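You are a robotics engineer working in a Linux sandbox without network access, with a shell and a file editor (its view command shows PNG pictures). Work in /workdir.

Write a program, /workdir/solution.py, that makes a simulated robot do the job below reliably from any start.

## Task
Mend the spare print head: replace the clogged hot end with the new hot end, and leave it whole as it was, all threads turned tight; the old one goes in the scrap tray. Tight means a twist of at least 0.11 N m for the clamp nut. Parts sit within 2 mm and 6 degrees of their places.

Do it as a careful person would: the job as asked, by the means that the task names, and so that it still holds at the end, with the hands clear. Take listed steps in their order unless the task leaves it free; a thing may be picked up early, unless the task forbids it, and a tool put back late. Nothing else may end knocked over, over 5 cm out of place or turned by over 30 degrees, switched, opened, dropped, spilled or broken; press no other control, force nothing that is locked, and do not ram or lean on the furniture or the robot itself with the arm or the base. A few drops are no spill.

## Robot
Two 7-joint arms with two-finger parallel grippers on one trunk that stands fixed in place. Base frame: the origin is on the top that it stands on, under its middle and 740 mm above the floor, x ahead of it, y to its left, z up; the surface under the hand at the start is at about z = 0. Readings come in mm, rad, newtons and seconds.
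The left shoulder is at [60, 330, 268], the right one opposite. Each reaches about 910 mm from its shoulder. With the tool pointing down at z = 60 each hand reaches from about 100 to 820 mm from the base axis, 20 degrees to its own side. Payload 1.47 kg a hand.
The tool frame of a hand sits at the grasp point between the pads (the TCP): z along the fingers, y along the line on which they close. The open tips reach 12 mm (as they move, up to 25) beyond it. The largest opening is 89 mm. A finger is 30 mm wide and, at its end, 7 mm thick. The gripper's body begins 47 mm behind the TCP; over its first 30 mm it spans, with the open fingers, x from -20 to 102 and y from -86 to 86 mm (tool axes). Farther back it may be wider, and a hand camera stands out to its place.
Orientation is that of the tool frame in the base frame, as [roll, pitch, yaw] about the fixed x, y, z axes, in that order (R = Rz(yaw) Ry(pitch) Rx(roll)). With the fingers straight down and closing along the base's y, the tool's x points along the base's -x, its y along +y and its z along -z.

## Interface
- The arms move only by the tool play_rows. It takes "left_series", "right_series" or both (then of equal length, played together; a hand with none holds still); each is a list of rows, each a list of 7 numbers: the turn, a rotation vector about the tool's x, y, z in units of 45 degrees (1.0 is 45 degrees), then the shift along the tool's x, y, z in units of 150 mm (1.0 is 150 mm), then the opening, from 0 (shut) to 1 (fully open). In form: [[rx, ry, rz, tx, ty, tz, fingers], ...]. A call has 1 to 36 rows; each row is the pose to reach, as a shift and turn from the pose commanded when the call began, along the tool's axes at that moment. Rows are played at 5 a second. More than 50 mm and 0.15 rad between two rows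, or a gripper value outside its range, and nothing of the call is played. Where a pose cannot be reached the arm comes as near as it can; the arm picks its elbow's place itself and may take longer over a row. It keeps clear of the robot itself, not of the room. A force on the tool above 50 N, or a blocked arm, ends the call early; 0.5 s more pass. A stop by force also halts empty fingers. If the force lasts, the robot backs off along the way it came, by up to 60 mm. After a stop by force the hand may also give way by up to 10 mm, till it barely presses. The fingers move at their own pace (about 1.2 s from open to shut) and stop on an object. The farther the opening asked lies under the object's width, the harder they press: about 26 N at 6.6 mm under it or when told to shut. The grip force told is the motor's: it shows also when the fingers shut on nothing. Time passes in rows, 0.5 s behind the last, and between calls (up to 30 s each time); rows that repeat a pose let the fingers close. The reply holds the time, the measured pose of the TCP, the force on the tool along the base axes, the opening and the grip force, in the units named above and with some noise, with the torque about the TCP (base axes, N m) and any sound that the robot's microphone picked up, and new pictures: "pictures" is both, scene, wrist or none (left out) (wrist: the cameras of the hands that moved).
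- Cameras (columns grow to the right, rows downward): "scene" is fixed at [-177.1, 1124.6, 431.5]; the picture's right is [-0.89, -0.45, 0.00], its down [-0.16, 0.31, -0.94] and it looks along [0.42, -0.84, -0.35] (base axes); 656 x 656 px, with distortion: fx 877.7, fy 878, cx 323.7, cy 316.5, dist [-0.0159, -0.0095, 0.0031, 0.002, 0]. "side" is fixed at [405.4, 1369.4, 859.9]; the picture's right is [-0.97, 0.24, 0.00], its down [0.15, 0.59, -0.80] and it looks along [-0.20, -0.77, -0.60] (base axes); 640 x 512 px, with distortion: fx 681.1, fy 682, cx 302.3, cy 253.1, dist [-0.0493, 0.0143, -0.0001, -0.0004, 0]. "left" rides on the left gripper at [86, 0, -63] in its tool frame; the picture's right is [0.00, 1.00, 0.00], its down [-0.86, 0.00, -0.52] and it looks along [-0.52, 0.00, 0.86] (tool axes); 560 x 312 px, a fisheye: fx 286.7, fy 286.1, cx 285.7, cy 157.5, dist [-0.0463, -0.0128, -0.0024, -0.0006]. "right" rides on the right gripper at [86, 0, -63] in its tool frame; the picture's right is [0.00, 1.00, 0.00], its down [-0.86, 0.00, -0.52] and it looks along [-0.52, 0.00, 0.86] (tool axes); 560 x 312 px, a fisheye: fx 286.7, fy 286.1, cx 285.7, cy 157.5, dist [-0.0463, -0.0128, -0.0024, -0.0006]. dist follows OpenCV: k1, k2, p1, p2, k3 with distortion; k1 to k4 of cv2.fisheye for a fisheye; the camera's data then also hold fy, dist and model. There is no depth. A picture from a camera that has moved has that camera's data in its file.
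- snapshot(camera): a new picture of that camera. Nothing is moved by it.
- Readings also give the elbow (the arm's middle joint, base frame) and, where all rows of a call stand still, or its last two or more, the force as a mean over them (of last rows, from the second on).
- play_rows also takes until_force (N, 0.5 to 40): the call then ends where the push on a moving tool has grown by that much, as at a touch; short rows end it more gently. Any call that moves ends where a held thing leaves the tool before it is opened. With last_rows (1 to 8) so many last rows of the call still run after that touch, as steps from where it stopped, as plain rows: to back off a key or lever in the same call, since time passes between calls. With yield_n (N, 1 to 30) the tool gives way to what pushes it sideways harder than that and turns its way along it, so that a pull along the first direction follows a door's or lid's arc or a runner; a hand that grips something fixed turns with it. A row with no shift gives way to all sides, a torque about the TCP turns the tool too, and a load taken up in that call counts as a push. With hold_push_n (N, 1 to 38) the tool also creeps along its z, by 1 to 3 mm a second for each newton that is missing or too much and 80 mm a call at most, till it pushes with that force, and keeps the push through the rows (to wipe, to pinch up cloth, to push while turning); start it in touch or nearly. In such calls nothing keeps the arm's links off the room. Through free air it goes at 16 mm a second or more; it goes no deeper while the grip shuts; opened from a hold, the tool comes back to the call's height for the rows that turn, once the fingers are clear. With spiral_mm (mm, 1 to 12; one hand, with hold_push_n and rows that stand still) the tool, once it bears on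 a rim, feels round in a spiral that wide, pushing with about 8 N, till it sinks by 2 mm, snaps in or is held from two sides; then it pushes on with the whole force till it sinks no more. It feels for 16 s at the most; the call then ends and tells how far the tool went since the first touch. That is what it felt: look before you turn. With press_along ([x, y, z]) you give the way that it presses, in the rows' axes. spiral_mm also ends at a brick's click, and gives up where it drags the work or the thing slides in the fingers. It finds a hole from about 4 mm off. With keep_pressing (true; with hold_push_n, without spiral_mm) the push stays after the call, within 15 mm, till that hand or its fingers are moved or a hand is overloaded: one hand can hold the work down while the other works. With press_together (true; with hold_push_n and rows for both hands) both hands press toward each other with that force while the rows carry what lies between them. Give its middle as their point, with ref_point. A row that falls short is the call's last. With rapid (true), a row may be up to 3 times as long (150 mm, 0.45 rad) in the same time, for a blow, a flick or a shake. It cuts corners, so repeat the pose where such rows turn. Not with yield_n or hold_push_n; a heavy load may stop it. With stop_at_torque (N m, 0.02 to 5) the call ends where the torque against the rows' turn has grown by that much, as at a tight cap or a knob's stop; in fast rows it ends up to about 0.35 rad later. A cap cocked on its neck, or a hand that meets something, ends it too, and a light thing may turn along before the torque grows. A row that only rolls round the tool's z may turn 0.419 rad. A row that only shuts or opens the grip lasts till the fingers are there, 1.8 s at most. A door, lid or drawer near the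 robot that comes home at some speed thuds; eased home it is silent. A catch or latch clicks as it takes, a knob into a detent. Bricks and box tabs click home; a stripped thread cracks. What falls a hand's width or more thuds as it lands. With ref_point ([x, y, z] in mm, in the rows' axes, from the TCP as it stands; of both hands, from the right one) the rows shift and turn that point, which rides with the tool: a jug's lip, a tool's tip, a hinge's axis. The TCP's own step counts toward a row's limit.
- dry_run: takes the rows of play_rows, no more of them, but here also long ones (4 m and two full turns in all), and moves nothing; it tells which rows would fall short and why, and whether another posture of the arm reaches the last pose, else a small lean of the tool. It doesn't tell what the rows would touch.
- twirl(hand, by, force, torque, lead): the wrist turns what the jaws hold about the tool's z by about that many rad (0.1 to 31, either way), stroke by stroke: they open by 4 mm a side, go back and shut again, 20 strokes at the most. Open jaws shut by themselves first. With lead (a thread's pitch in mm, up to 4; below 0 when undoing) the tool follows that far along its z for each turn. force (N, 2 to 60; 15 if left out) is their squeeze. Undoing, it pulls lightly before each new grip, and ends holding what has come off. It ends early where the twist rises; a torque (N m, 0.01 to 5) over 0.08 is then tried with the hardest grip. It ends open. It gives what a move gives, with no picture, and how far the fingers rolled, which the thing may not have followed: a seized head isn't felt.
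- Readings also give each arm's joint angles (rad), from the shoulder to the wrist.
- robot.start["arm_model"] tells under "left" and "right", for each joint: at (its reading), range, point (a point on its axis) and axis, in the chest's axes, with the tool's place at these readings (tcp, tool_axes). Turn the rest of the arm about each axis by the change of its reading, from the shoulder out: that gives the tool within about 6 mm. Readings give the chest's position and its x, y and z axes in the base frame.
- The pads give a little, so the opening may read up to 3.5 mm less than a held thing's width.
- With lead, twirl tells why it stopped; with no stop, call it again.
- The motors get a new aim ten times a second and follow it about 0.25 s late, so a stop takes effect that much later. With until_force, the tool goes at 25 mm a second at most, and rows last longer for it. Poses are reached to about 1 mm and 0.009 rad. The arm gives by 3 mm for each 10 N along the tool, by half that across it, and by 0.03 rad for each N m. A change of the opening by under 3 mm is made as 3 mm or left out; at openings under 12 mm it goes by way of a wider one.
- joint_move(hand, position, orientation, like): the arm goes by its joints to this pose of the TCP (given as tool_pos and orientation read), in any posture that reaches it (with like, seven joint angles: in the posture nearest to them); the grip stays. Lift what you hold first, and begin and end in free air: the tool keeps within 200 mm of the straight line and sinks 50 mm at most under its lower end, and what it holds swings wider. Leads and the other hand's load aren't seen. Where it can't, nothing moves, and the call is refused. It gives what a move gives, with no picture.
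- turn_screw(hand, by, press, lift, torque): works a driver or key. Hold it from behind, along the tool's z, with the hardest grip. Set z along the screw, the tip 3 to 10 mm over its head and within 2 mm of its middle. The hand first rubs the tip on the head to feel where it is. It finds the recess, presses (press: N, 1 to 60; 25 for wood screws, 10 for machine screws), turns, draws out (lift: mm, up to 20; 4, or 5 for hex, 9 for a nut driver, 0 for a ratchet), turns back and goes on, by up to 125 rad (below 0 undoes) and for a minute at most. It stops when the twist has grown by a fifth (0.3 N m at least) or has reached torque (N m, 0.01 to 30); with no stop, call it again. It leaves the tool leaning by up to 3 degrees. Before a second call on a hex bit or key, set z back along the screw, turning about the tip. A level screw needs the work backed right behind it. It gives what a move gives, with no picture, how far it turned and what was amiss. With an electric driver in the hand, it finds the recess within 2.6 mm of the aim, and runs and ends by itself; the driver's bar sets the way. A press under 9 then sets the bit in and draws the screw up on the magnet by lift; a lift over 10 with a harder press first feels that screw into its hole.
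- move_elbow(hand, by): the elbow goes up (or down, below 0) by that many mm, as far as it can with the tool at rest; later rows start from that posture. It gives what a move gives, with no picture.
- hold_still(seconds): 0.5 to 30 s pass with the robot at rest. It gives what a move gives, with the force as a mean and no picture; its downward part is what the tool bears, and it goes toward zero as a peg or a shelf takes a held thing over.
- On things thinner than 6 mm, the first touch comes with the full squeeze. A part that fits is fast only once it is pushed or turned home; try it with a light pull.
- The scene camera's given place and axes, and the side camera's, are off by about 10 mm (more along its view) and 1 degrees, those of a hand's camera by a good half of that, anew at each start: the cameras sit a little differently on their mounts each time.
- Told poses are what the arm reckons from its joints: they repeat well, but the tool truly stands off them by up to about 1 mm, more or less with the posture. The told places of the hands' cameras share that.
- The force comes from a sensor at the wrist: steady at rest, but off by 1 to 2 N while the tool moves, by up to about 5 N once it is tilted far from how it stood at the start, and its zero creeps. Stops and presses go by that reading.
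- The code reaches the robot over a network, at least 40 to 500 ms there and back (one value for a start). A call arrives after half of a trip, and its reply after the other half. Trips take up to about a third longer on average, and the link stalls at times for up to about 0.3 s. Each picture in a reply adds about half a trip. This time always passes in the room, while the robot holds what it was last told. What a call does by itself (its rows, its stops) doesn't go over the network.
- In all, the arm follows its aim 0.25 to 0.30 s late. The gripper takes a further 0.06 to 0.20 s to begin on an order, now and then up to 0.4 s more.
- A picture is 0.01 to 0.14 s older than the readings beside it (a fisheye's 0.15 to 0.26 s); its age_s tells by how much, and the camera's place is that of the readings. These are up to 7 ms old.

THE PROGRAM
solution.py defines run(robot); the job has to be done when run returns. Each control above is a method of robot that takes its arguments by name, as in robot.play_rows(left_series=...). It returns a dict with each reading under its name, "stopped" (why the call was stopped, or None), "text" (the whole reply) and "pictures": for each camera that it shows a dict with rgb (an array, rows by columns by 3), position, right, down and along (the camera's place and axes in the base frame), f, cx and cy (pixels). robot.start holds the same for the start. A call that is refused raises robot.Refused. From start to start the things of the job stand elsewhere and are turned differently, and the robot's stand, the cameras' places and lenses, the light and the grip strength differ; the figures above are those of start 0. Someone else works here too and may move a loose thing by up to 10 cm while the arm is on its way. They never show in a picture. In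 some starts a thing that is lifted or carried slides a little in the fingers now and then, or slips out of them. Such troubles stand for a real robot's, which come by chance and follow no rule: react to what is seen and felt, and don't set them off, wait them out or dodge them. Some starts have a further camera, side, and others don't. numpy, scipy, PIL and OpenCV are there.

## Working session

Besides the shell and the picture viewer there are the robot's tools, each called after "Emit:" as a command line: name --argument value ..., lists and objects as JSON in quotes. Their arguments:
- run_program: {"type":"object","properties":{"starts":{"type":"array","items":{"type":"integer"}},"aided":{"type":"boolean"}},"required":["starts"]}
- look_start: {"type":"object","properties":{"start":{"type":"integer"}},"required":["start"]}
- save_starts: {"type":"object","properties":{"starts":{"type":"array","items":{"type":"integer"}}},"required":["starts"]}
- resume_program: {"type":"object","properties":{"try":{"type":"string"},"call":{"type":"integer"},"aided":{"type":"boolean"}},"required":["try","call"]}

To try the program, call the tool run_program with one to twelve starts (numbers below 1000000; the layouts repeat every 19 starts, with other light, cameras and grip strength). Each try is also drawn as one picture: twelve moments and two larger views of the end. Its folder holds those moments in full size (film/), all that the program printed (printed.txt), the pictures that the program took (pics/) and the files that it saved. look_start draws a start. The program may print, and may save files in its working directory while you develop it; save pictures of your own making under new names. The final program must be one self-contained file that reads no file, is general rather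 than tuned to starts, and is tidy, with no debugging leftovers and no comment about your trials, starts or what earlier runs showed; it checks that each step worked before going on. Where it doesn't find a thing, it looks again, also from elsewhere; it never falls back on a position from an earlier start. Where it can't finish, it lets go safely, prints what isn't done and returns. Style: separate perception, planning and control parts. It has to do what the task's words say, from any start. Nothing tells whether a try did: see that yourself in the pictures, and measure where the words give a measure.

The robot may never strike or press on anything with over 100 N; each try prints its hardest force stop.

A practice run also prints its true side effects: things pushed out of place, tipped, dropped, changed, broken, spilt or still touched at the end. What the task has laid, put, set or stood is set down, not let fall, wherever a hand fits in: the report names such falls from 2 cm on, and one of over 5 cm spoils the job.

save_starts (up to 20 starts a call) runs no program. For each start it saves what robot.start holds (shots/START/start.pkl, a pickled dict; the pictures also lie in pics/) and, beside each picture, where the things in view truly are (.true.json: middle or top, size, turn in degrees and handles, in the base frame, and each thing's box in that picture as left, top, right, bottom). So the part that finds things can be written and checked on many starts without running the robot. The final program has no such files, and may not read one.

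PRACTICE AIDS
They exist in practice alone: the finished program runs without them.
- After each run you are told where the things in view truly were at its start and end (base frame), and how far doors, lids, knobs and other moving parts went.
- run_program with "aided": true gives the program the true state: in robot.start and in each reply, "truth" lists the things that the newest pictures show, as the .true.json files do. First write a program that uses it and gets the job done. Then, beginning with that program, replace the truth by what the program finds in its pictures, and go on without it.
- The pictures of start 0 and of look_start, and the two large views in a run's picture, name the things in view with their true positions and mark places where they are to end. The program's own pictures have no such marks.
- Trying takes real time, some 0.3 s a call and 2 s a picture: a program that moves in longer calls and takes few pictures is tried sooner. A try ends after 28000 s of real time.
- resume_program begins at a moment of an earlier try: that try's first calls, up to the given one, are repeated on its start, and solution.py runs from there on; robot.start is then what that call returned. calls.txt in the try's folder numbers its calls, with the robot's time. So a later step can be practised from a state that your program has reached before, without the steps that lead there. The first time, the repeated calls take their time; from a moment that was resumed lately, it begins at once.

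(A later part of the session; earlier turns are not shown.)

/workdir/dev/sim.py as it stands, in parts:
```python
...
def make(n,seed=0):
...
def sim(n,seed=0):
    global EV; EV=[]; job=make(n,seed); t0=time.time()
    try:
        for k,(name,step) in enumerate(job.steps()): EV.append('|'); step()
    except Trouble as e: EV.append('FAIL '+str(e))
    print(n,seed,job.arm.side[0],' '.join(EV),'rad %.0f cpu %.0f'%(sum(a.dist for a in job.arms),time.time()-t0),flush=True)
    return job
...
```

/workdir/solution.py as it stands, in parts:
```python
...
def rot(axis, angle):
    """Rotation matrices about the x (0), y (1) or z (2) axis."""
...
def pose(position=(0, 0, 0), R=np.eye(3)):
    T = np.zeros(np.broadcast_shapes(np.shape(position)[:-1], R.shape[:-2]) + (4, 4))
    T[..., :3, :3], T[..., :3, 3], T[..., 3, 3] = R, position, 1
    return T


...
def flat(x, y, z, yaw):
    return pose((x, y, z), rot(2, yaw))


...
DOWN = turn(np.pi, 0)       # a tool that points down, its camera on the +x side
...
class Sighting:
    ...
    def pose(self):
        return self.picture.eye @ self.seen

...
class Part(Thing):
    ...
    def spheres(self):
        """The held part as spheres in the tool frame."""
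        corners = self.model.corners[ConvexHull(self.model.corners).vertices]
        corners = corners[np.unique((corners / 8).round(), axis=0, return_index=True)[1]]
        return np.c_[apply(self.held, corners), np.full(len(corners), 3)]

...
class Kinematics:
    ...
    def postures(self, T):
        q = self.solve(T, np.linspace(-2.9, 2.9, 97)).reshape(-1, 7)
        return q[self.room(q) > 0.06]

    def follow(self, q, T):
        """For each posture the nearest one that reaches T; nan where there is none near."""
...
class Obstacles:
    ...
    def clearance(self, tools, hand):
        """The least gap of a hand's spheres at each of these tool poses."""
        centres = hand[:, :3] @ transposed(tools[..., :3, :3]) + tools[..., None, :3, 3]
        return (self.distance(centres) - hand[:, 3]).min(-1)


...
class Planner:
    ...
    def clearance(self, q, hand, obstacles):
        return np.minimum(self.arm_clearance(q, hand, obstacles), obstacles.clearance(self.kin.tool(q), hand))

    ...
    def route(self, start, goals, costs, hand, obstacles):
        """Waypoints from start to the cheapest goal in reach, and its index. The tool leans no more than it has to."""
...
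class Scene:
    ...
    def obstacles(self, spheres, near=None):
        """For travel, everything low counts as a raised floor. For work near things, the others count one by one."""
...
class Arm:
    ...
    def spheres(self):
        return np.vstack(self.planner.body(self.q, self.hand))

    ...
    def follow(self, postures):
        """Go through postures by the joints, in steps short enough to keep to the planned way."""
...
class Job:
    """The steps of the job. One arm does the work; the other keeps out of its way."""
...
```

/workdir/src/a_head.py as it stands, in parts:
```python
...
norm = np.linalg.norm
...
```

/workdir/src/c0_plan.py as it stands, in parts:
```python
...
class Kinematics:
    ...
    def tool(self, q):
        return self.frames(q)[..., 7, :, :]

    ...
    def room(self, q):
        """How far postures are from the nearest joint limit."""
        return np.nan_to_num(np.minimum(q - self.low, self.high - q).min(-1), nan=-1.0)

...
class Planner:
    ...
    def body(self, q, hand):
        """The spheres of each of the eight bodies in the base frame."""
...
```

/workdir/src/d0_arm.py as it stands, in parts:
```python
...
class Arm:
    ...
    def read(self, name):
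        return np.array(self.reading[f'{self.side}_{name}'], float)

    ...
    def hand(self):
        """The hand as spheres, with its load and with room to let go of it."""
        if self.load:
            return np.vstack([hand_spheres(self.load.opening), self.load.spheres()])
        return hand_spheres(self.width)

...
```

View /workdir/v/a.png

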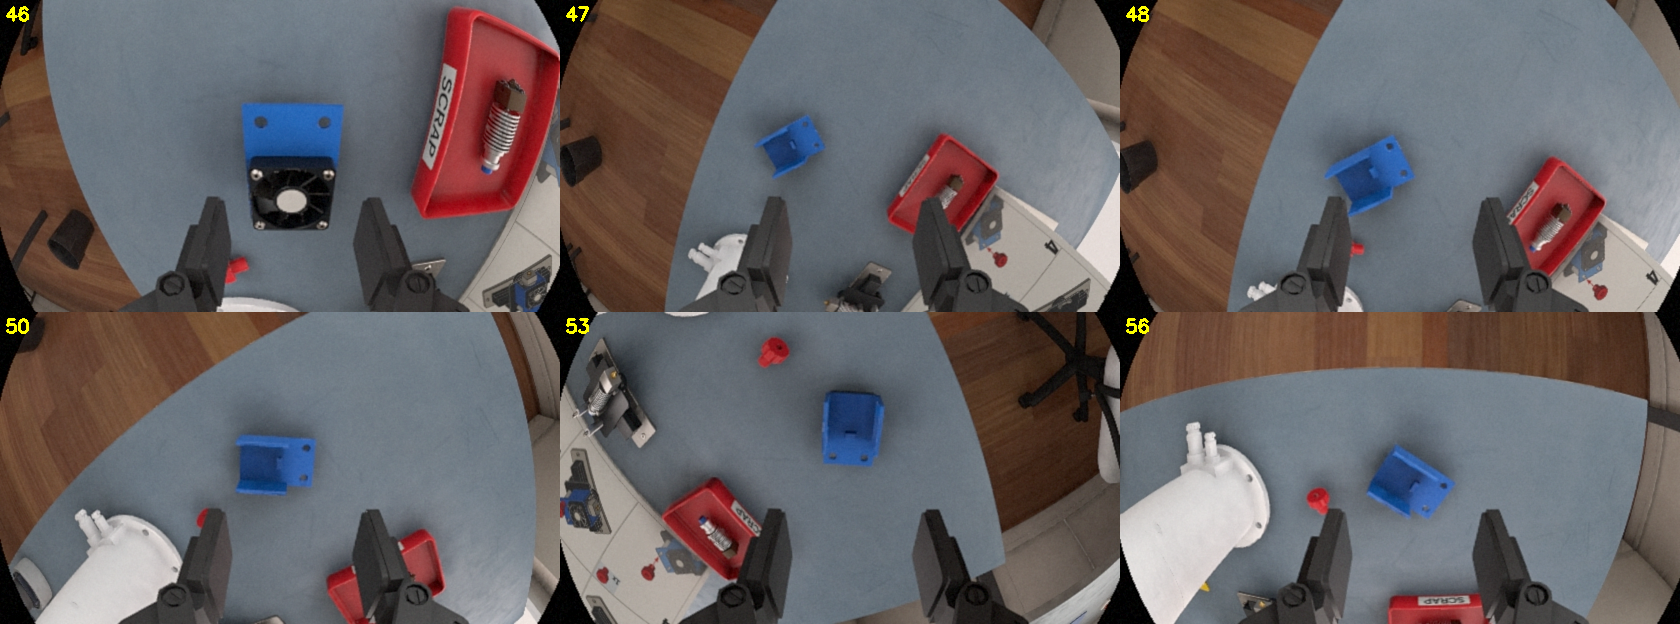

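```bash
cd /workdir; grep -B3 "held thing left" runs/022_start42/log.txt | cut -c1-330; grep -h "held thing left" runs/0[12]*/log.txt | wc -l; grep -n "" runs/022_start42/log.txt | sed -n '186,190p;297,301p' | cut -c1-200; for s in runs/02[12]_*; do echo -n "$(basename $s | cut -c5-): "; grep -h "measure_held" $s/log.txt | sed 's/.*True \[//; s/\].*//' | awk -F', ' '{printf "%s/%s ", $3,$5}'; echo; done
```

```text
  shut_on clogged_end -> True 
   #209 t494 p2 [209.0, 370.1, 63.3] yaw -0 w 21.8 F [-0.2, 0.1, -0.6] Mz 0.01 q [0.9, -0.4, -0.9, 2.9, 2.6, -0.6, -2.6]  err [-0.4, 0.1, -0.1]
  #210 t497 p8 {'until': 15}[209.5, 369.8, 83.5] yaw -0 w 21.8 F [-0.3, 0.0, -1.4] Mz 0.01 q [0.9, -0.5, -0.8, 2.9, 2.6, -0.7, -2.6]  err [0.1, -0.2, 0.1]
  #211 t499 p4 [209.4, 370.4, 140.4] yaw -0 w 0.0 F [0.0, 0.2, -0.9] Mz 0.00 q [0.8, -0.7, -0.7, 2.8, 2.6, -1.0, -2.6] stopped in row 4 (left hand): the held thing left the tool err [0.0, 0.4, 0.4]
--
   #265 t602 p9 {'until': 5}[235.1, 263.4, 30.8] yaw 137 w 33.5 F [0.0, 0.4, -0.4] Mz 0.00 q [2.0, -0.2, -1.5, 2.8, 2.6, -0.5, 0.3]  err [0.0, -0.4, 0.5]
  shut_on new_end -> True 
   #266 t604 p2 [235.2, 263.5, 30.8] yaw 138 w 21.8 F [0.0, 0.3, -0.1] Mz 0.00 q [2.0, -0.2, -1.5, 2.8, 2.6, -0.5, 0.3]  err [0.1, -0.3, 0.5]
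  #267 t606 p8 {'until': 15}[235.3, 264.1, 48.4] yaw 138 w 0.0 F [0.2, 0.6, -0.6] Mz 0.02 q [1.8, -0.3, -1.2, 2.8, 2.6, -0.5, 0.3] stopped in row 7 (left hand): the held thing left the tool err [0.2, 0.3, -1.9]
--
  shut_on fan_shroud -> True 
   #334 t729 p2 [99.9, 549.3, 37.4] yaw 90 w 44.1 F [-0.2, 0.0, -0.5] Mz 0.01 q [0.5, -0.3, -1.7, 2.6, 2.5, -0.5, -2.2]  err [-0.2, -0.1, 0.4]
  #335 t732 p8 {'until': 15}[100.0, 549.4, 57.3] yaw 90 w 44.1 F [-0.1, 0.8, -1.1] Mz 0.02 q [0.3, -0.3, -1.5, 2.6, 2.6, -0.6, -2.4]  err [-0.1, 0.0, 0.3]
  #336 t734 p5 [100.2, 549.7, 141.0] yaw 90 w 26.5 F [-0.2, 0.5, -1.0] Mz 0.00 q [-0.1, -0.5, -1.0, 2.6, 2.6, -0.9, -2.3] stopped in row 5 (left hand): the held thing left the tool err [0.1, 0.3, 1.0]
5
186:   #209 t494 p2 [209.0, 370.1, 63.3] yaw -0 w 21.8 F [-0.2, 0.1, -0.6] Mz 0.01 q [0.9, -0.4, -0.9, 2.9, 2.6, -0.6, -2.6]  err [-0.4, 0.1, -0.1]
187:  #210 t497 p8 {'until': 15}[209.5, 369.8, 83.5] yaw -0 w 21.8 F [-0.3, 0.0, -1.4] Mz 0.01 q [0.9, -0.5, -0.8, 2.9, 2.6, -0.7, -2.6]  err [0.1, -0.2, 0.1]
188:  #211 t499 p4 [209.4, 370.4, 140.4] yaw -0 w 0.0 F [0.0, 0.2, -0.9] Mz 0.00 q [0.8, -0.7, -0.7, 2.8, 2.6, -1.0, -2.6] stopped in row 4 (left hand): the held thing left the tool err [0.0, 0.4, 0.4
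189: #212 t501 p2 [209.3, 370.4, 140.2] yaw -0 w 33.9 F [-0.2, 0.2, -0.9] Mz -0.01 q [0.8, -0.7, -0.7, 2.8, 2.6, -1.0, -2.6]  err [-0.1, 0.0, -0.2]
190: search clogged_end -> None 
297:   #334 t729 p2 [99.9, 549.3, 37.4] yaw 90 w 44.1 F [-0.2, 0.0, -0.5] Mz 0.01 q [0.5, -0.3, -1.7, 2.6, 2.5, -0.5, -2.2]  err [-0.2, -0.1, 0.4]
298:  #335 t732 p8 {'until': 15}[100.0, 549.4, 57.3] yaw 90 w 44.1 F [-0.1, 0.8, -1.1] Mz 0.02 q [0.3, -0.3, -1.5, 2.6, 2.6, -0.6, -2.4]  err [-0.1, 0.0, 0.3]
299:  #336 t734 p5 [100.2, 549.7, 141.0] yaw 90 w 26.5 F [-0.2, 0.5, -1.0] Mz 0.00 q [-0.1, -0.5, -1.0, 2.6, 2.6, -0.9, -2.3] stopped in row 5 (left hand): the held thing left the tool err [0.1, 0.3, 
300: #337 t736 p2 [100.2, 549.8, 140.8] yaw 90 w 57.7 F [-0.1, 0.5, -1.1] Mz 0.01 q [-0.1, -0.5, -1.0, 2.6, 2.6, -0.9, -2.3]  err [0.0, 0.1, -0.2]
301: search fan_shroud !! Trouble('the fan shroud is not to be found')
start1: 
start10: 3.84/-0.38 
start11: 
start13: 3.6/3.27 -8.21/0.18 0.48/0.62 0.24/0.68 0.38/0.93 0.4/0.8 0.45/0.87 -0.05/1.47 0.36/1.1 -0.85/0.59 -3.23/0.1 
start15: 4.26/1.29 -0.41/-0.31 -1.64/-0.4 -2.21/-2.34 -1.88/-2.78 0.25/0.41 0.26/0.37 -0.98/1.52 -0.68/1.34 
start2: 3.99/0.1 0.56/-0.36 -0.12/0.58 -1.33/-1.7 -1.37/-1.66 0.24/-2.6 0.56/-3.27 0.67/-3.45 0.82/-3.83 0.98/-4.28 0.9/-4.2 0.79/-4.25 0.58/-3.84 1.11/-4.45 
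start3: 4.27/-1.19 
start4: 2.47/3.25 
start6: 4.7/0.87 
start7: 4.92/-0.54 -0.08/-0.0 -0.07/-1.94 -2.43/-0.11 -1.27/-2.11 -0.09/-0.41 1.27/-2.9 0.11/0.28 0.2/0.12 -0.02/-0.0 0.15/0.75 
start8: 4.24/0.67 -0.39/0.24 -0.39/-1.48 -0.88/-0.96 -1.31/-0.73 -1.22/-0.59 -7.45/3.75 -7.31/3.13 -0.49/1.18 -0.61/1.58 
start9: 4.05/-0.43 -5.66/4.31 -0.19/-0.51 -0.71/-0.9 -1.61/-1.7 -1.43/-2.16 -0.3/-0.25 -0.26/-0.25 -0.85/0.82 -1.05/0.76 
start39: 4.61/-0.25 -3.58/1.01 -0.1/0.02 0.58/0.02 0.72/-0.02 
start41: 4.66/-0.7 -0.09/-0.2 0.51/0.0 1.15/0.02 1.33/0.05 0.27/-0.02 0.33/-0.01 -0.19/0.55 -0.19/0.6 
start42: 5.29/-0.34 -3.86/1.26 -2.63/-0.01 -2.59/-0.02 0.61/0.0 0.71/0.0 
start44: 5.38/0.52 0.05/-0.13 -0.42/-0.02 0.68/0.01 0.5/-0.02 -0.33/-0.23 -0.31/-0.23 -0.2/-0.56 -0.24/0.37 
start48: 4.61/0.16 0.24/-0.44 0.06/0.03 -0.37/0.0 -0.54/-0.02 -0.44/-0.09 -0.43/-0.09 -0.23/-0.77 -0.2/0.1 
start49: 3.76/0.29 -0.36/-0.22 0.45/0.03 -0.49/0.0 -3.66/-1.17 -0.82/0.32 -0.8/0.25 -0.64/0.41 -0.68/0.35 
start50: 4.94/-0.69 0.3/-0.17 1.17/-0.0 
start51: 5.19/0.62 -0.02/-0.55 0.43/-0.0 0.15/0.0 0.26/0.01 -0.06/-0.26 -0.07/-0.35 0.43/0.26 0.46/0.13 
start52: 4.93/-0.06 0.47/-0.1 0.68/0.03 0.07/-0.03 0.08/-0.02 1.58/0.27 1.59/0.31 0.87/0.7 0.8/0.45 
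start54: 4.87/-0.24 -3.26/0.73 -12.31/9.41 0.72/0.01 1.18/-0.01 1.03/-0.0 -3.29/0.31 -3.4/0.33 -0.21/0.51 -0.14/0.53 
start55: 3.7/0.38 -0.15/-0.08 0.74/-0.01 -0.16/0.03 -0.15/0.02 0.27/0.31 0.22/0.02 -0.88/0.26 -0.8/0.5 
start56: 6.24/0.04 0.47/-0.12 0.0/-0.04 -0.38/-0.03 0.42/-0.03 -14.92/10.54 -16.34/12.95 -0.67/0.1 -0.69/0.17 
```

```bash
cd /workdir; sed -n '280,290p' runs/022_start39/calls.txt | cut -c1-400; grep -h -B2 -A1 REFUSED runs/022_start49/log.txt runs/022_start50/log.txt | cut -c1-200; grep -h "out of reach\|fell short\|itself" runs/02[12]*/log.txt | cut -c1-330 | head
```

```text
280 518.7 s joint_move
281 519.8 s hold_still
282 519.8 s snapshot
283 524.4 s joint_move
284 525.6 s joint_move
285 526.8 s joint_move
286 528.1 s joint_move
287 529.4 s joint_move
288 530.8 s joint_move
289 532.1 s joint_move
290 534.4 s joint_move
   spot pic12  -> S (233.10 368.77 -0.00 | 0.0 0.0 -0.1) sup 0.69
   travel [36] -> 1 q [-1.09, -1.15, 0.81, 2.88, 0.74, 1.33, -0.37]
    #66 joint_move REFUSED it found no way there; nothing moved
   spot pic13  -> S (234.30 371.05 -0.00 | 0.0 0.0 0.2) sup 0.62
--
   spot pic12  -> S (235.15 377.38 -0.00 | 0.0 0.0 0.8) sup 0.71
   travel [36] -> 1 q [-1.08, -1.08, 0.78, 2.88, 0.7, 1.28, -0.36]
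    #74 joint_move REFUSED it found no way there; nothing moved
   spot pic13  -> S (231.43 379.08 -0.00 | 0.0 0.0 0.7) sup 0.41
```

```bash
cd /workdir; cat > dev/p1.py <<'E'
def run(robot):
    import pickle
    job=Job(robot); sc=job.scene; arm=job.arms[0]; job.arm=arm
    sc.leaflets=[flat(360,249,0,np.radians(15)),flat(382,-482,0,0)]
    sc.outline=ConvexHull([(-150,-800),(-150,800),(550,800),(550,-800)]).equations
    ob=sc.obstacles(job.arms[1].spheres()); pl=arm.planner; rng=np.random.default_rng(int(robot.start['left_wrist_force'][0]*10+robot.start['pictures']['left']['f']*1000)); log=[]
    for k in range(70):
        for _ in range(200):
            a=rng.uniform(-np.pi,np.pi); r=rng.uniform(90,190)
            T=pose((60+r*np.cos(a),330+r*np.sin(a),rng.uniform(135,220)),rot(2,rng.uniform(-3.2,3.2))@rot(1,max(0,rng.uniform(-.5,.6)))@rot(2,rng.uniform(-3.2,3.2)))@DOWN
            Q=arm.kin.postures(T)
            if len(Q): Q=Q[pl.clearance(Q,arm.hand,ob)>8]
            if len(Q) and abs(Q-arm.q).max(1).min()<(1.5 if k else 9): break
        g=Q[np.argsort(abs(Q-arm.q).max(1))[rng.integers(min(len(Q),15))]]
        try: way,_=pl.route(arm.q,g[None],np.zeros(1),arm.hand,ob)
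        except OutOfReach: continue
        ok=True
        for goal in way:
            s=arm.q
            for q in np.linspace(s,goal,int(np.ceil(abs(goal-s).max()/.5))+1)[1:]:
                q0=arm.q
                try: arm.follow([q]); log.append((q0,q,arm.q,None))
                except robot.Refused as e: log.append((q0,q,None,str(e))); ok=False; break
            if not ok: break
    pickle.dump(log,open('probe.pkl','wb')); print(len(log),sum(l[3] is not None for l in log))
E
cat src/*.py dev/p1.py > solution.py
```

```text
(no output)
```

Emit:
run_program --starts '[9,28,47]' --aided true

```text
start 9: the program ran to its end; ended at 525 s after 351 calls; force stops 0; side effects: none; picture: runs/023_start9/film.png
truly, at the start (base frame, mm): new hot end middle [117.0, 197.0, 11.0], turned 85.0 degrees; fan shroud middle [228.0, 170.0, 50.0], turned -90.0 degrees; clamp nut middle [253.0, 156.0, 70.0], turned -90.0 degrees; clogged hot end middle [209.0, 170.0, 44.0], turned -90.0 degrees; scrap top [230.0, 370.0, 4.0], turned -87.0 degrees; leaflet middle [453.0, 274.0, 133.0], turned -75.0 degrees; scrap tray middle [230.0, 370.0, 13.0], turned -87.0 degrees; ball bearing middle [290.0, -214.0, 16.0], turned -90.0 degrees
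truly, at the end (base frame, mm): new hot end middle [117.0, 197.0, 11.0], turned 85.0 degrees; fan shroud middle [228.0, 170.0, 50.0], turned -90.0 degrees; clamp nut middle [253.0, 156.0, 70.0], turned -90.0 degrees; clogged hot end middle [209.0, 170.0, 44.0], turned -90.0 degrees; scrap top [230.0, 370.0, 4.0], turned -87.0 degrees; scrap tray middle [230.0, 370.0, 13.0], turned -87.0 degrees; leaflet middle [453.0, 274.0, 133.0], turned -75.0 degrees; ball bearing middle [290.0, -214.0, 16.0], turned -90.0 degrees
330 13

start 28: the program ran to its end; ended at 692 s after 424 calls; force stops 0; side effects: none; picture: runs/023_start28/film.png
truly, at the start (base frame, mm): new hot end middle [117.0, 197.0, 11.0], turned 85.0 degrees; fan shroud middle [228.0, 170.0, 50.0], turned -90.0 degrees; clamp nut middle [253.0, 156.0, 70.0], turned -90.0 degrees; clogged hot end middle [209.0, 170.0, 44.0], turned -90.0 degrees; scrap top [230.0, 370.0, 4.0], turned -87.0 degrees; leaflet middle [453.0, 274.0, 133.0], turned -75.0 degrees; scrap tray middle [230.0, 370.0, 13.0], turned -87.0 degrees; ball bearing middle [290.0, -214.0, 16.0], turned -90.0 degrees; ball bearing middle [289.0, -248.0, 15.0], turned 0.0 degrees
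truly, at the end (base frame, mm): new hot end middle [117.0, 197.0, 11.0], turned 85.0 degrees; fan shroud middle [228.0, 170.0, 50.0], turned -90.0 degrees; clamp nut middle [253.0, 156.0, 70.0], turned -90.0 degrees; clogged hot end middle [209.0, 170.0, 44.0], turned -90.0 degrees; scrap top [230.0, 370.0, 4.0], turned -87.0 degrees; leaflet middle [453.0, 274.0, 133.0], turned -75.0 degrees; scrap tray middle [230.0, 370.0, 13.0], turned -87.0 degrees; ball bearing middle [290.0, -214.0, 16.0], turned -90.0 degrees; ball bearing middle [289.0, -248.0, 15.0], turned 0.0 degrees
397 18

start 47: the program ran to its end; ended at 937 s after 533 calls; force stops 0; side effects: none; picture: runs/023_start47/film.png
truly, at the start (base frame, mm): new hot end middle [117.0, 197.0, 11.0], turned 85.0 degrees; fan shroud middle [228.0, 170.0, 50.0], turned -90.0 degrees; clamp nut middle [253.0, 156.0, 70.0], turned -90.0 degrees; clogged hot end middle [209.0, 170.0, 44.0], turned -90.0 degrees; scrap top [230.0, 370.0, 4.0], turned -87.0 degrees; leaflet middle [453.0, 274.0, 133.0], turned -75.0 degrees; ball bearing middle [290.0, -214.0, 16.0], turned -90.0 degrees; scrap tray middle [230.0, 370.0, 13.0], turned -87.0 degrees; ball bearing middle [289.0, -248.0, 15.0], turned 0.0 degrees
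truly, at the end (base frame, mm): new hot end middle [117.0, 197.0, 11.0], turned 85.0 degrees; fan shroud middle [228.0, 170.0, 50.0], turned -90.0 degrees; clamp nut middle [253.0, 156.0, 70.0], turned -90.0 degrees; clogged hot end middle [209.0, 170.0, 44.0], turned -90.0 degrees; scrap top [230.0, 370.0, 4.0], turned -87.0 degrees; scrap tray middle [230.0, 370.0, 13.0], turned -87.0 degrees; leaflet middle [453.0, 274.0, 133.0], turned -75.0 degrees; ball bearing middle [290.0, -214.0, 16.0], turned -90.0 degrees; ball bearing middle [289.0, -248.0, 15.0], turned 0.0 degrees
489 24
```

```bash
cd /workdir; cat > /tmp/t7.py <<'E'
exec(open('/workdir/dev/sim.py').read())
L=sum((pickle.load(open(f,'rb')) for f in glob.glob('/workdir/runs/023*/probe.pkl')),[])
job=make(9); arm=job.arms[0]; pl=arm.planner; hand=arm.hand
def pairs(q):
    b=pl.body(q,hand); out={}
    for i in range(5):
        for j in range(i+3,8):
            a=b[i][:,None]; c=b[j][None]; out[i,j]=(norm(a[...,:3]-c[...,:3],axis=-1)-a[...,3]-c[...,3]).min()
    return out
print(set(l[3] for l in L))
for q0,q,got,why_ in L:
    if why_:
        p=pairs(q); k=min(p,key=p.get); print('REF',q.round(2),'step %.2f room %.2f'%(abs(q-q0).max(),arm.kin.room(q)),k,'%.0f'%p[k],arm.kin.tool(q)[:3,3].round())
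ok=[l for l in L if not l[3]]
P=[pairs(l[2]) for l in ok]
for k in P[0]: print(k,np.sort([p[k] for p in P])[:6].round())
Q=np.array([l[2] for l in ok]); print(Q.min(0),Q.max(0)); d=np.array([abs(l[2]-l[1]).max() for l in ok]); print(np.percentile(d,[50,90,97,99,100]))
E
python3 /tmp/t7.py
```

```text
{None, 'it found no way there; nothing moved'}
REF [ 2.   -1.57 -0.79  2.87 -0.5   1.93  0.12] step 0.39 room 0.29 (0, 7) 18 [112. 239. 177.]
REF [ 0.4   0.53 -2.23  2.77  2.93 -0.85 -0.79] step 0.48 room 0.12 (0, 7) 15 [-78. 417. 154.]
REF [-2.68 -1.1   0.16  2.86 -0.21  1.71  2.3 ] step 0.48 room 0.30 (1, 7) 9 [-62. 331. 213.]
REF [ 1.96 -1.74 -0.59  3.06 -0.6   1.8  -0.36] step 0.38 room 0.09 (0, 7) 8 [106. 206. 156.]
REF [ 2.97 -0.74 -0.44  2.85  2.79 -1.    1.39] step 0.33 room 0.08 (0, 7) 9 [-10. 231. 148.]
REF [ 2.66 -0.65 -0.39  2.64  2.73 -1.15  2.22] step 0.50 room 0.32 (1, 7) 19 [ 25. 165. 210.]
REF [-0.3   0.92  2.17  2.74  2.35 -1.18  2.24] step 0.46 room 0.42 (1, 7) 12 [105. 148. 142.]
REF [-2.17 -1.34 -0.88  2.74  2.35 -1.51  1.75] step 0.43 room 0.15 (1, 7) 12 [-71. 222. 176.]
REF [ 1.34  0.7  -2.41  3.02 -2.3  -1.32 -0.6 ] step 0.40 room 0.14 (0, 7) 13 [216. 297. 150.]
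REF [-0.41  0.84 -2.5   2.68 -2.61 -1.25  0.81] step 0.40 room 0.41 (1, 7) 15 [-49. 447. 202.]
REF [ 1.63  0.86 -2.92  2.81 -2.61 -1.22  1.75] step 0.52 room 0.13 (1, 7) 15 [199. 391. 210.]
REF [ 1.11  1.96 -2.86  3.09  0.84  2.31 -2.3 ] step 0.28 room 0.07 (1, 7) 12 [218. 378. 188.]
REF [ 0.54 -0.83 -0.45  2.71  2.79 -1.23 -2.9 ] step 0.40 room 0.15 (1, 7) 22 [178. 378. 207.]
REF [-1.59 -1.54  0.07  3.06  0.07  1.63  0.3 ] step 0.32 room 0.10 (1, 7) 9 [ 70. 452. 178.]
REF [-2.52 -1.31 -0.18  3.   -0.17  1.45  2.84] step 0.45 room 0.16 (1, 7) 11 [-86. 394. 180.]
REF [ 1.69  1.47 -2.86  2.96  0.28  1.55  1.39] step 0.55 room 0.20 (1, 7) 9 [133. 468. 207.]
REF [ 0.57  1.54 -2.94  3.02  0.21  1.67 -0.24] step 0.35 room 0.12 (1, 7) 9 [-19. 424. 188.]
REF [-0.9   1.53 -2.95  3.07  0.19  1.59  0.24] step 0.42 room 0.09 (1, 7) 17 [-42. 250. 170.]
REF [-1.96  1.89 -2.45  2.95  0.74  2.04 -2.3 ] step 0.45 room 0.17 (1, 7) 8 [-42. 228. 172.]
REF [-1.35  2.   -2.85  3.01  0.57  2.02 -1.69] step 0.28 room 0.06 (1, 7) 9 [-70. 301. 204.]
REF [-0.43  1.43 -2.76  2.7   0.37  1.88 -2.23] step 0.40 room 0.30 (1, 7) 19 [-62. 391. 268.]
REF [-0.18 -0.6  -1.1   2.68  2.72 -1.29 -1.27] step 0.43 room 0.33 (0, 7) 10 [ 33. 427. 165.]
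REF [-1.01 -0.62 -0.49  2.79  2.8  -0.95 -0.73] step 0.51 room 0.26 (0, 7) 8 [ 30. 468. 145.]
REF [ 1.54 -0.8  -0.6   2.86  2.66 -1.04 -1.69] step 0.47 room 0.30 (1, 7) 20 [174. 270. 144.]
REF [-0.93  1.68 -2.67  3.09  0.47  1.72 -0.42] step 0.46 room 0.06 (1, 7) 9 [-59. 284. 155.]
REF [-2.56 -1.31 -0.47  2.89  2.56 -1.2  -1.45] step 0.48 room 0.27 (1, 7) 12 [-74. 260. 191.]
REF [-2.85 -1.02 -0.74  2.73  2.74 -1.42 -2.6 ] step 0.34 room 0.21 (1, 7) 18 [ 14. 245. 204.]
REF [-0.96 -0.54 -0.36  2.77  2.91 -0.89 -0.85] step 0.26 room 0.15 (0, 7) 16 [ 69. 475. 142.]
REF [ 1.67 -0.99 -0.65  2.72  2.59 -1.38  2.24] step 0.43 room 0.28 (1, 7) 12 [197. 294. 207.]
REF [ 2.41 -0.89 -0.05  2.81  0.06  1.72  2.6 ] step 0.38 room 0.35 (1, 7) 12 [-27. 272. 197.]
REF [ 0.97 -0.54  0.38  2.72  2.94 -0.99 -1.33] step 0.47 room 0.12 (0, 7) 9 [163. 216. 181.]
REF [ 0.68 -0.47 -0.31  2.82  2.58 -1.26 -1.93] step 0.32 room 0.34 (1, 7) 12 [165. 425. 191.]
REF [ 0.6  -0.72 -0.26  2.83  2.68 -1.07 -1.95] step 0.41 room 0.33 (1, 7) 15 [195. 378. 172.]
REF [-1.04  1.95 -2.67  2.86  0.55  2.2  -1.87] step 0.51 room 0.11 (1, 7) 14 [-45. 375. 211.]
REF [-1.03  1.58 -2.74  2.76  0.42  1.93 -1.82] step 0.33 room 0.31 (1, 7) 17 [-68. 327. 252.]
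REF [-1.41  1.64 -2.52  2.92  0.3   1.74 -0.54] step 0.52 room 0.23 (1, 7) 19 [ -2. 225. 206.]
REF [-1.23  1.61 -2.64  2.93  0.37  1.78 -1.02] step 0.49 room 0.22 (1, 7) 21 [-35. 255. 200.]
REF [-1.27  0.76 -2.64  2.82 -2.75 -1.04  2.54] step 0.34 room 0.31 (1, 7) 8 [-59. 284. 155.]
REF [-0.96  1.14 -2.79  2.74 -2.66 -1.39  1.77] step 0.42 room 0.26 (1, 7) 19 [-69. 364. 240.]
REF [ 1.75 -1.31 -0.21  2.9  -0.22  1.58  2.05] step 0.41 room 0.26 (1, 7) 14 [ 84. 183. 211.]
REF [ 2.16 -1.1  -0.7   2.84  2.51 -1.34  0.54] step 0.52 room 0.31 (1, 7) 12 [163. 244. 173.]
REF [ 2.1  -0.27 -1.57  2.57  2.84 -1.17 -1.37] step 0.42 room 0.21 (0, 7) 21 [177. 313. 144.]
REF [ 2.22 -0.87 -0.52  2.77  2.7  -1.22 -1.67] step 0.50 room 0.35 (1, 7) 19 [114. 213. 190.]
REF [ 1.81 -1.65 -0.37  2.96 -0.39  1.82  2.9 ] step 0.43 room 0.15 (1, 7) 10 [111. 223. 200.]
REF [ 2.12 -1.38 -0.28  3.04 -0.28  1.48  2.9 ] step 0.59 room 0.12 (1, 7) 11 [ 26. 181. 169.]
REF [ 1.21 -0.53 -0.43  2.68  2.88 -0.96  0.79] step 0.42 room 0.17 (0, 7) 11 [197. 242. 164.]
REF [ 0.14 -0.79  0.16  2.91  2.69 -0.92  2.24] step 0.49 room 0.25 (0, 7) 12 [210. 412. 180.]
REF [-0.59 -0.77 -0.45  2.76  2.8  -1.13  1.57] step 0.22 room 0.25 (1, 7) 11 [ 78. 457. 184.]
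REF [-1.58 -1.14 -0.61  2.71  2.6  -1.33  2.18] step 0.44 room 0.32 (1, 7) 13 [-82. 375. 215.]
REF [-1.5   1.58 -2.82  2.91  0.2   1.74 -0.71] step 0.51 room 0.23 (1, 7) 22 [ 14. 220. 223.]
REF [-1.09  1.65 -2.73  2.9   0.31  1.82 -0.99] step 0.35 room 0.26 (1, 7) 20 [-39. 272. 221.]
REF [-0.73  1.49 -2.74  2.78  0.35  1.75  0.87] step 0.46 room 0.32 (1, 7) 19 [-86. 325. 252.]
REF [ 2.41 -0.89 -0.05  2.81  0.06  1.72  2.6 ] step 0.38 room 0.35 (1, 7) 12 [-27. 272. 197.]
REF [ 2.06 -1.41 -0.27  2.72 -0.31  1.8   1.66] step 0.41 room 0.44 (1, 7) 28 [ 88. 193. 277.]
REF [-1.72 -1.43 -0.72  3.   -0.67  1.51 -2.66] step 0.48 room 0.16 (0, 7) 13 [-72. 448. 149.]
(0, 3) [133. 138. 138. 138. 138. 139.]
(0, 4) [111. 112. 113. 115. 118. 119.]
(0, 5) [63. 69. 70. 75. 75. 76.]
(0, 6) [74. 75. 75. 78. 80. 80.]
(0, 7) [11. 14. 14. 15. 16. 16.]
(1, 4) [88. 92. 92. 93. 93. 93.]
(1, 5) [37. 41. 43. 46. 47. 49.]
(1, 6) [47. 50. 50. 50. 54. 56.]
(1, 7) [ 9. 10. 12. 13. 14. 14.]
(2, 5) [43. 49. 50. 50. 51. 53.]
(2, 6) [62. 66. 68. 68. 71. 75.]
(2, 7) [23. 26. 27. 28. 30. 32.]
(3, 6) [171. 177. 177. 178. 179. 179.]
(3, 7) [110. 119. 134. 138. 139. 139.]
(4, 7) [22. 23. 24. 24. 25. 25.]
[-2.96 -1.86 -2.97  0.97 -2.97 -1.59 -2.9 ] [2.91 1.93 2.82 3.09 3.   2.6  2.85]
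[0.03 0.08 0.11 0.16 3.58]
```

```bash
cd /workdir; cat >> /tmp/t7.py <<'E'
print('----')
for l in ok:
    if abs(l[2]-l[1]).max()>.14:
        p=pairs(l[1]); k=min(p,key=p.get); print(l[1].round(2),l[2].round(2),'room %.2f'%arm.kin.room(l[1]),k,'%.0f'%p[k])
# which hand sphere is nearest, for refused and accepted
def near(q):
    b=pl.body(q,hand); a=np.vstack(b[:2])[:,None]; c=b[7][None]; g=(norm(a[...,:3]-c[...,:3],axis=-1)-a[...,3]-c[...,3]); i,j=np.unravel_index(g.argmin(),g.shape); return g.min(),tuple(abs(hand[j]).round().astype(int).tolist()),i
import collections
D=collections.defaultdict(lambda:[[],[]])
for l in L:
    g,j,i=near(l[1])
    if g<30: D[j][l[3] is None].append(round(g))
for j,(r,o) in D.items(): print(j,'ref',sorted(r)[::-1],'ok',sorted(o)[:14])
E
python3 /tmp/t7.py | sed -n '/----/,$p'
```

```text
----
[-0.56  0.01 -1.28  2.58  2.87 -1.06 -0.34] [-0.72  0.   -1.12  2.59  2.86 -1.06 -0.33] room 0.19 (0, 7) 40
[ 0.78  0.04  0.5   2.1   2.76 -1.05  1.64] [ 0.93  0.04  0.35  2.1   2.77 -1.05  1.63] room 0.29 (4, 7) 78
[-0.21  0.05 -0.88  1.81 -0.16  1.63 -2.24] [-0.46  0.04 -0.63  1.81 -0.17  1.63 -2.23] room 0.82 (4, 7) 159
[-0.39  1.76 -2.71  2.55  0.56  2.52 -0.56] [-0.1   1.64 -2.68  2.59  0.61  2.35 -0.26] room 0.30 (1, 7) 37
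[ 1.16  0.59 -2.61  2.51  2.08 -0.03 -2.03] [ 1.08  0.63 -2.54  2.54  1.96  0.02 -1.87] room 0.44 (2, 5) 142
[-1.17  0.05  1.68  2.42  2.77 -0.88  1.15] [-1.09  0.19  1.66  2.43  2.63 -0.94  1.32] room 0.28 (1, 7) 61
[-0.65  1.9  -2.75  2.77  0.48  2.24 -0.94] [-0.18  1.73 -2.75  2.81  0.43  2.03 -0.52] room 0.16 (1, 7) 25
[-1.35 -0.8   0.76  1.92  2.84 -1.23  0.79] [-1.17 -0.69  0.76  1.93  2.68 -1.29  0.98] room 0.21 (4, 7) 60
[-0.44  0.04 -1.25  2.44  2.81 -1.29  0.12] [-0.63  0.02 -1.05  2.44  2.8  -1.29  0.14] room 0.24 (1, 7) 49
[ 1.29  1.99 -2.46  2.82  0.82  2.23 -0.85] [ 1.48  1.86 -2.44  2.84  0.79  2.07 -0.69] room 0.07 (1, 7) 54
[-0.22  1.72 -2.62  2.5   0.5   2.32 -1.13] [ 0.04  1.58 -2.6   2.53  0.49  2.18 -0.88] room 0.34 (1, 7) 61
[ 1.79 -1.37 -0.95  2.83  2.22 -1.56 -1.63] [ 1.7  -1.23 -0.94  2.81  2.26 -1.44 -1.74] room 0.10 (4, 7) 25
[-0.92  1.81 -2.5   2.52 -2.91 -1.21  0.1 ] [-2.34 -1.03  0.54  2.74 -0.63  1.97 -1.6 ] room 0.15 (1, 7) 32
[-2.14  1.75 -2.85  2.61 -2.47 -1.31  0.45] [-0.34  1.48 -2.68  2.88 -0.5   1.49 -1.07] room 0.20 (1, 7) 48
[-1.58  1.58 -2.94  2.65 -2.87 -0.98  0.78] [-1.97 -1.44  0.11  2.8  -0.84  2.6  -0.31] room 0.11 (1, 7) 38
(0, 71, 72, 18) ref [19, 16, 15, 15, 14, 13, 13, 12, 12, 12, 11, 10, 9, 9, 9, 8, 8, 8] ok [10, 13, 13, 13, 14, 14, 15, 16, 16, 16, 18, 18, 18, 18]
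(11, 48, 8, 4) ref [21, 18] ok [18, 19, 24, 24, 29]
(38, 0, 103, 26) ref [22, 22, 21, 20, 20, 19, 19, 19, 18, 17, 15, 15, 14, 12, 12, 9, 9, 9, 9, 8] ok [11, 18, 18, 18, 19, 19, 20, 20, 21, 21, 21, 21, 22, 23]
(7, 52, 8, 9) ref [28, 10] ok [18, 18, 22, 23, 24, 26, 28, 28]
(93, 0, 83, 22) ref [13, 12, 12, 12, 12, 11, 11, 11, 9] ok [12, 14, 16, 16, 16, 17, 18, 18, 19, 19, 20, 20, 20, 20]
(0, 59, 44, 17) ref [19, 19, 17] ok [18, 20, 24, 25, 27, 27, 27, 28, 29]
(0, 48, 8, 4) ref [] ok [27]
(0, 20, 112, 35) ref [12] ok [26]
```

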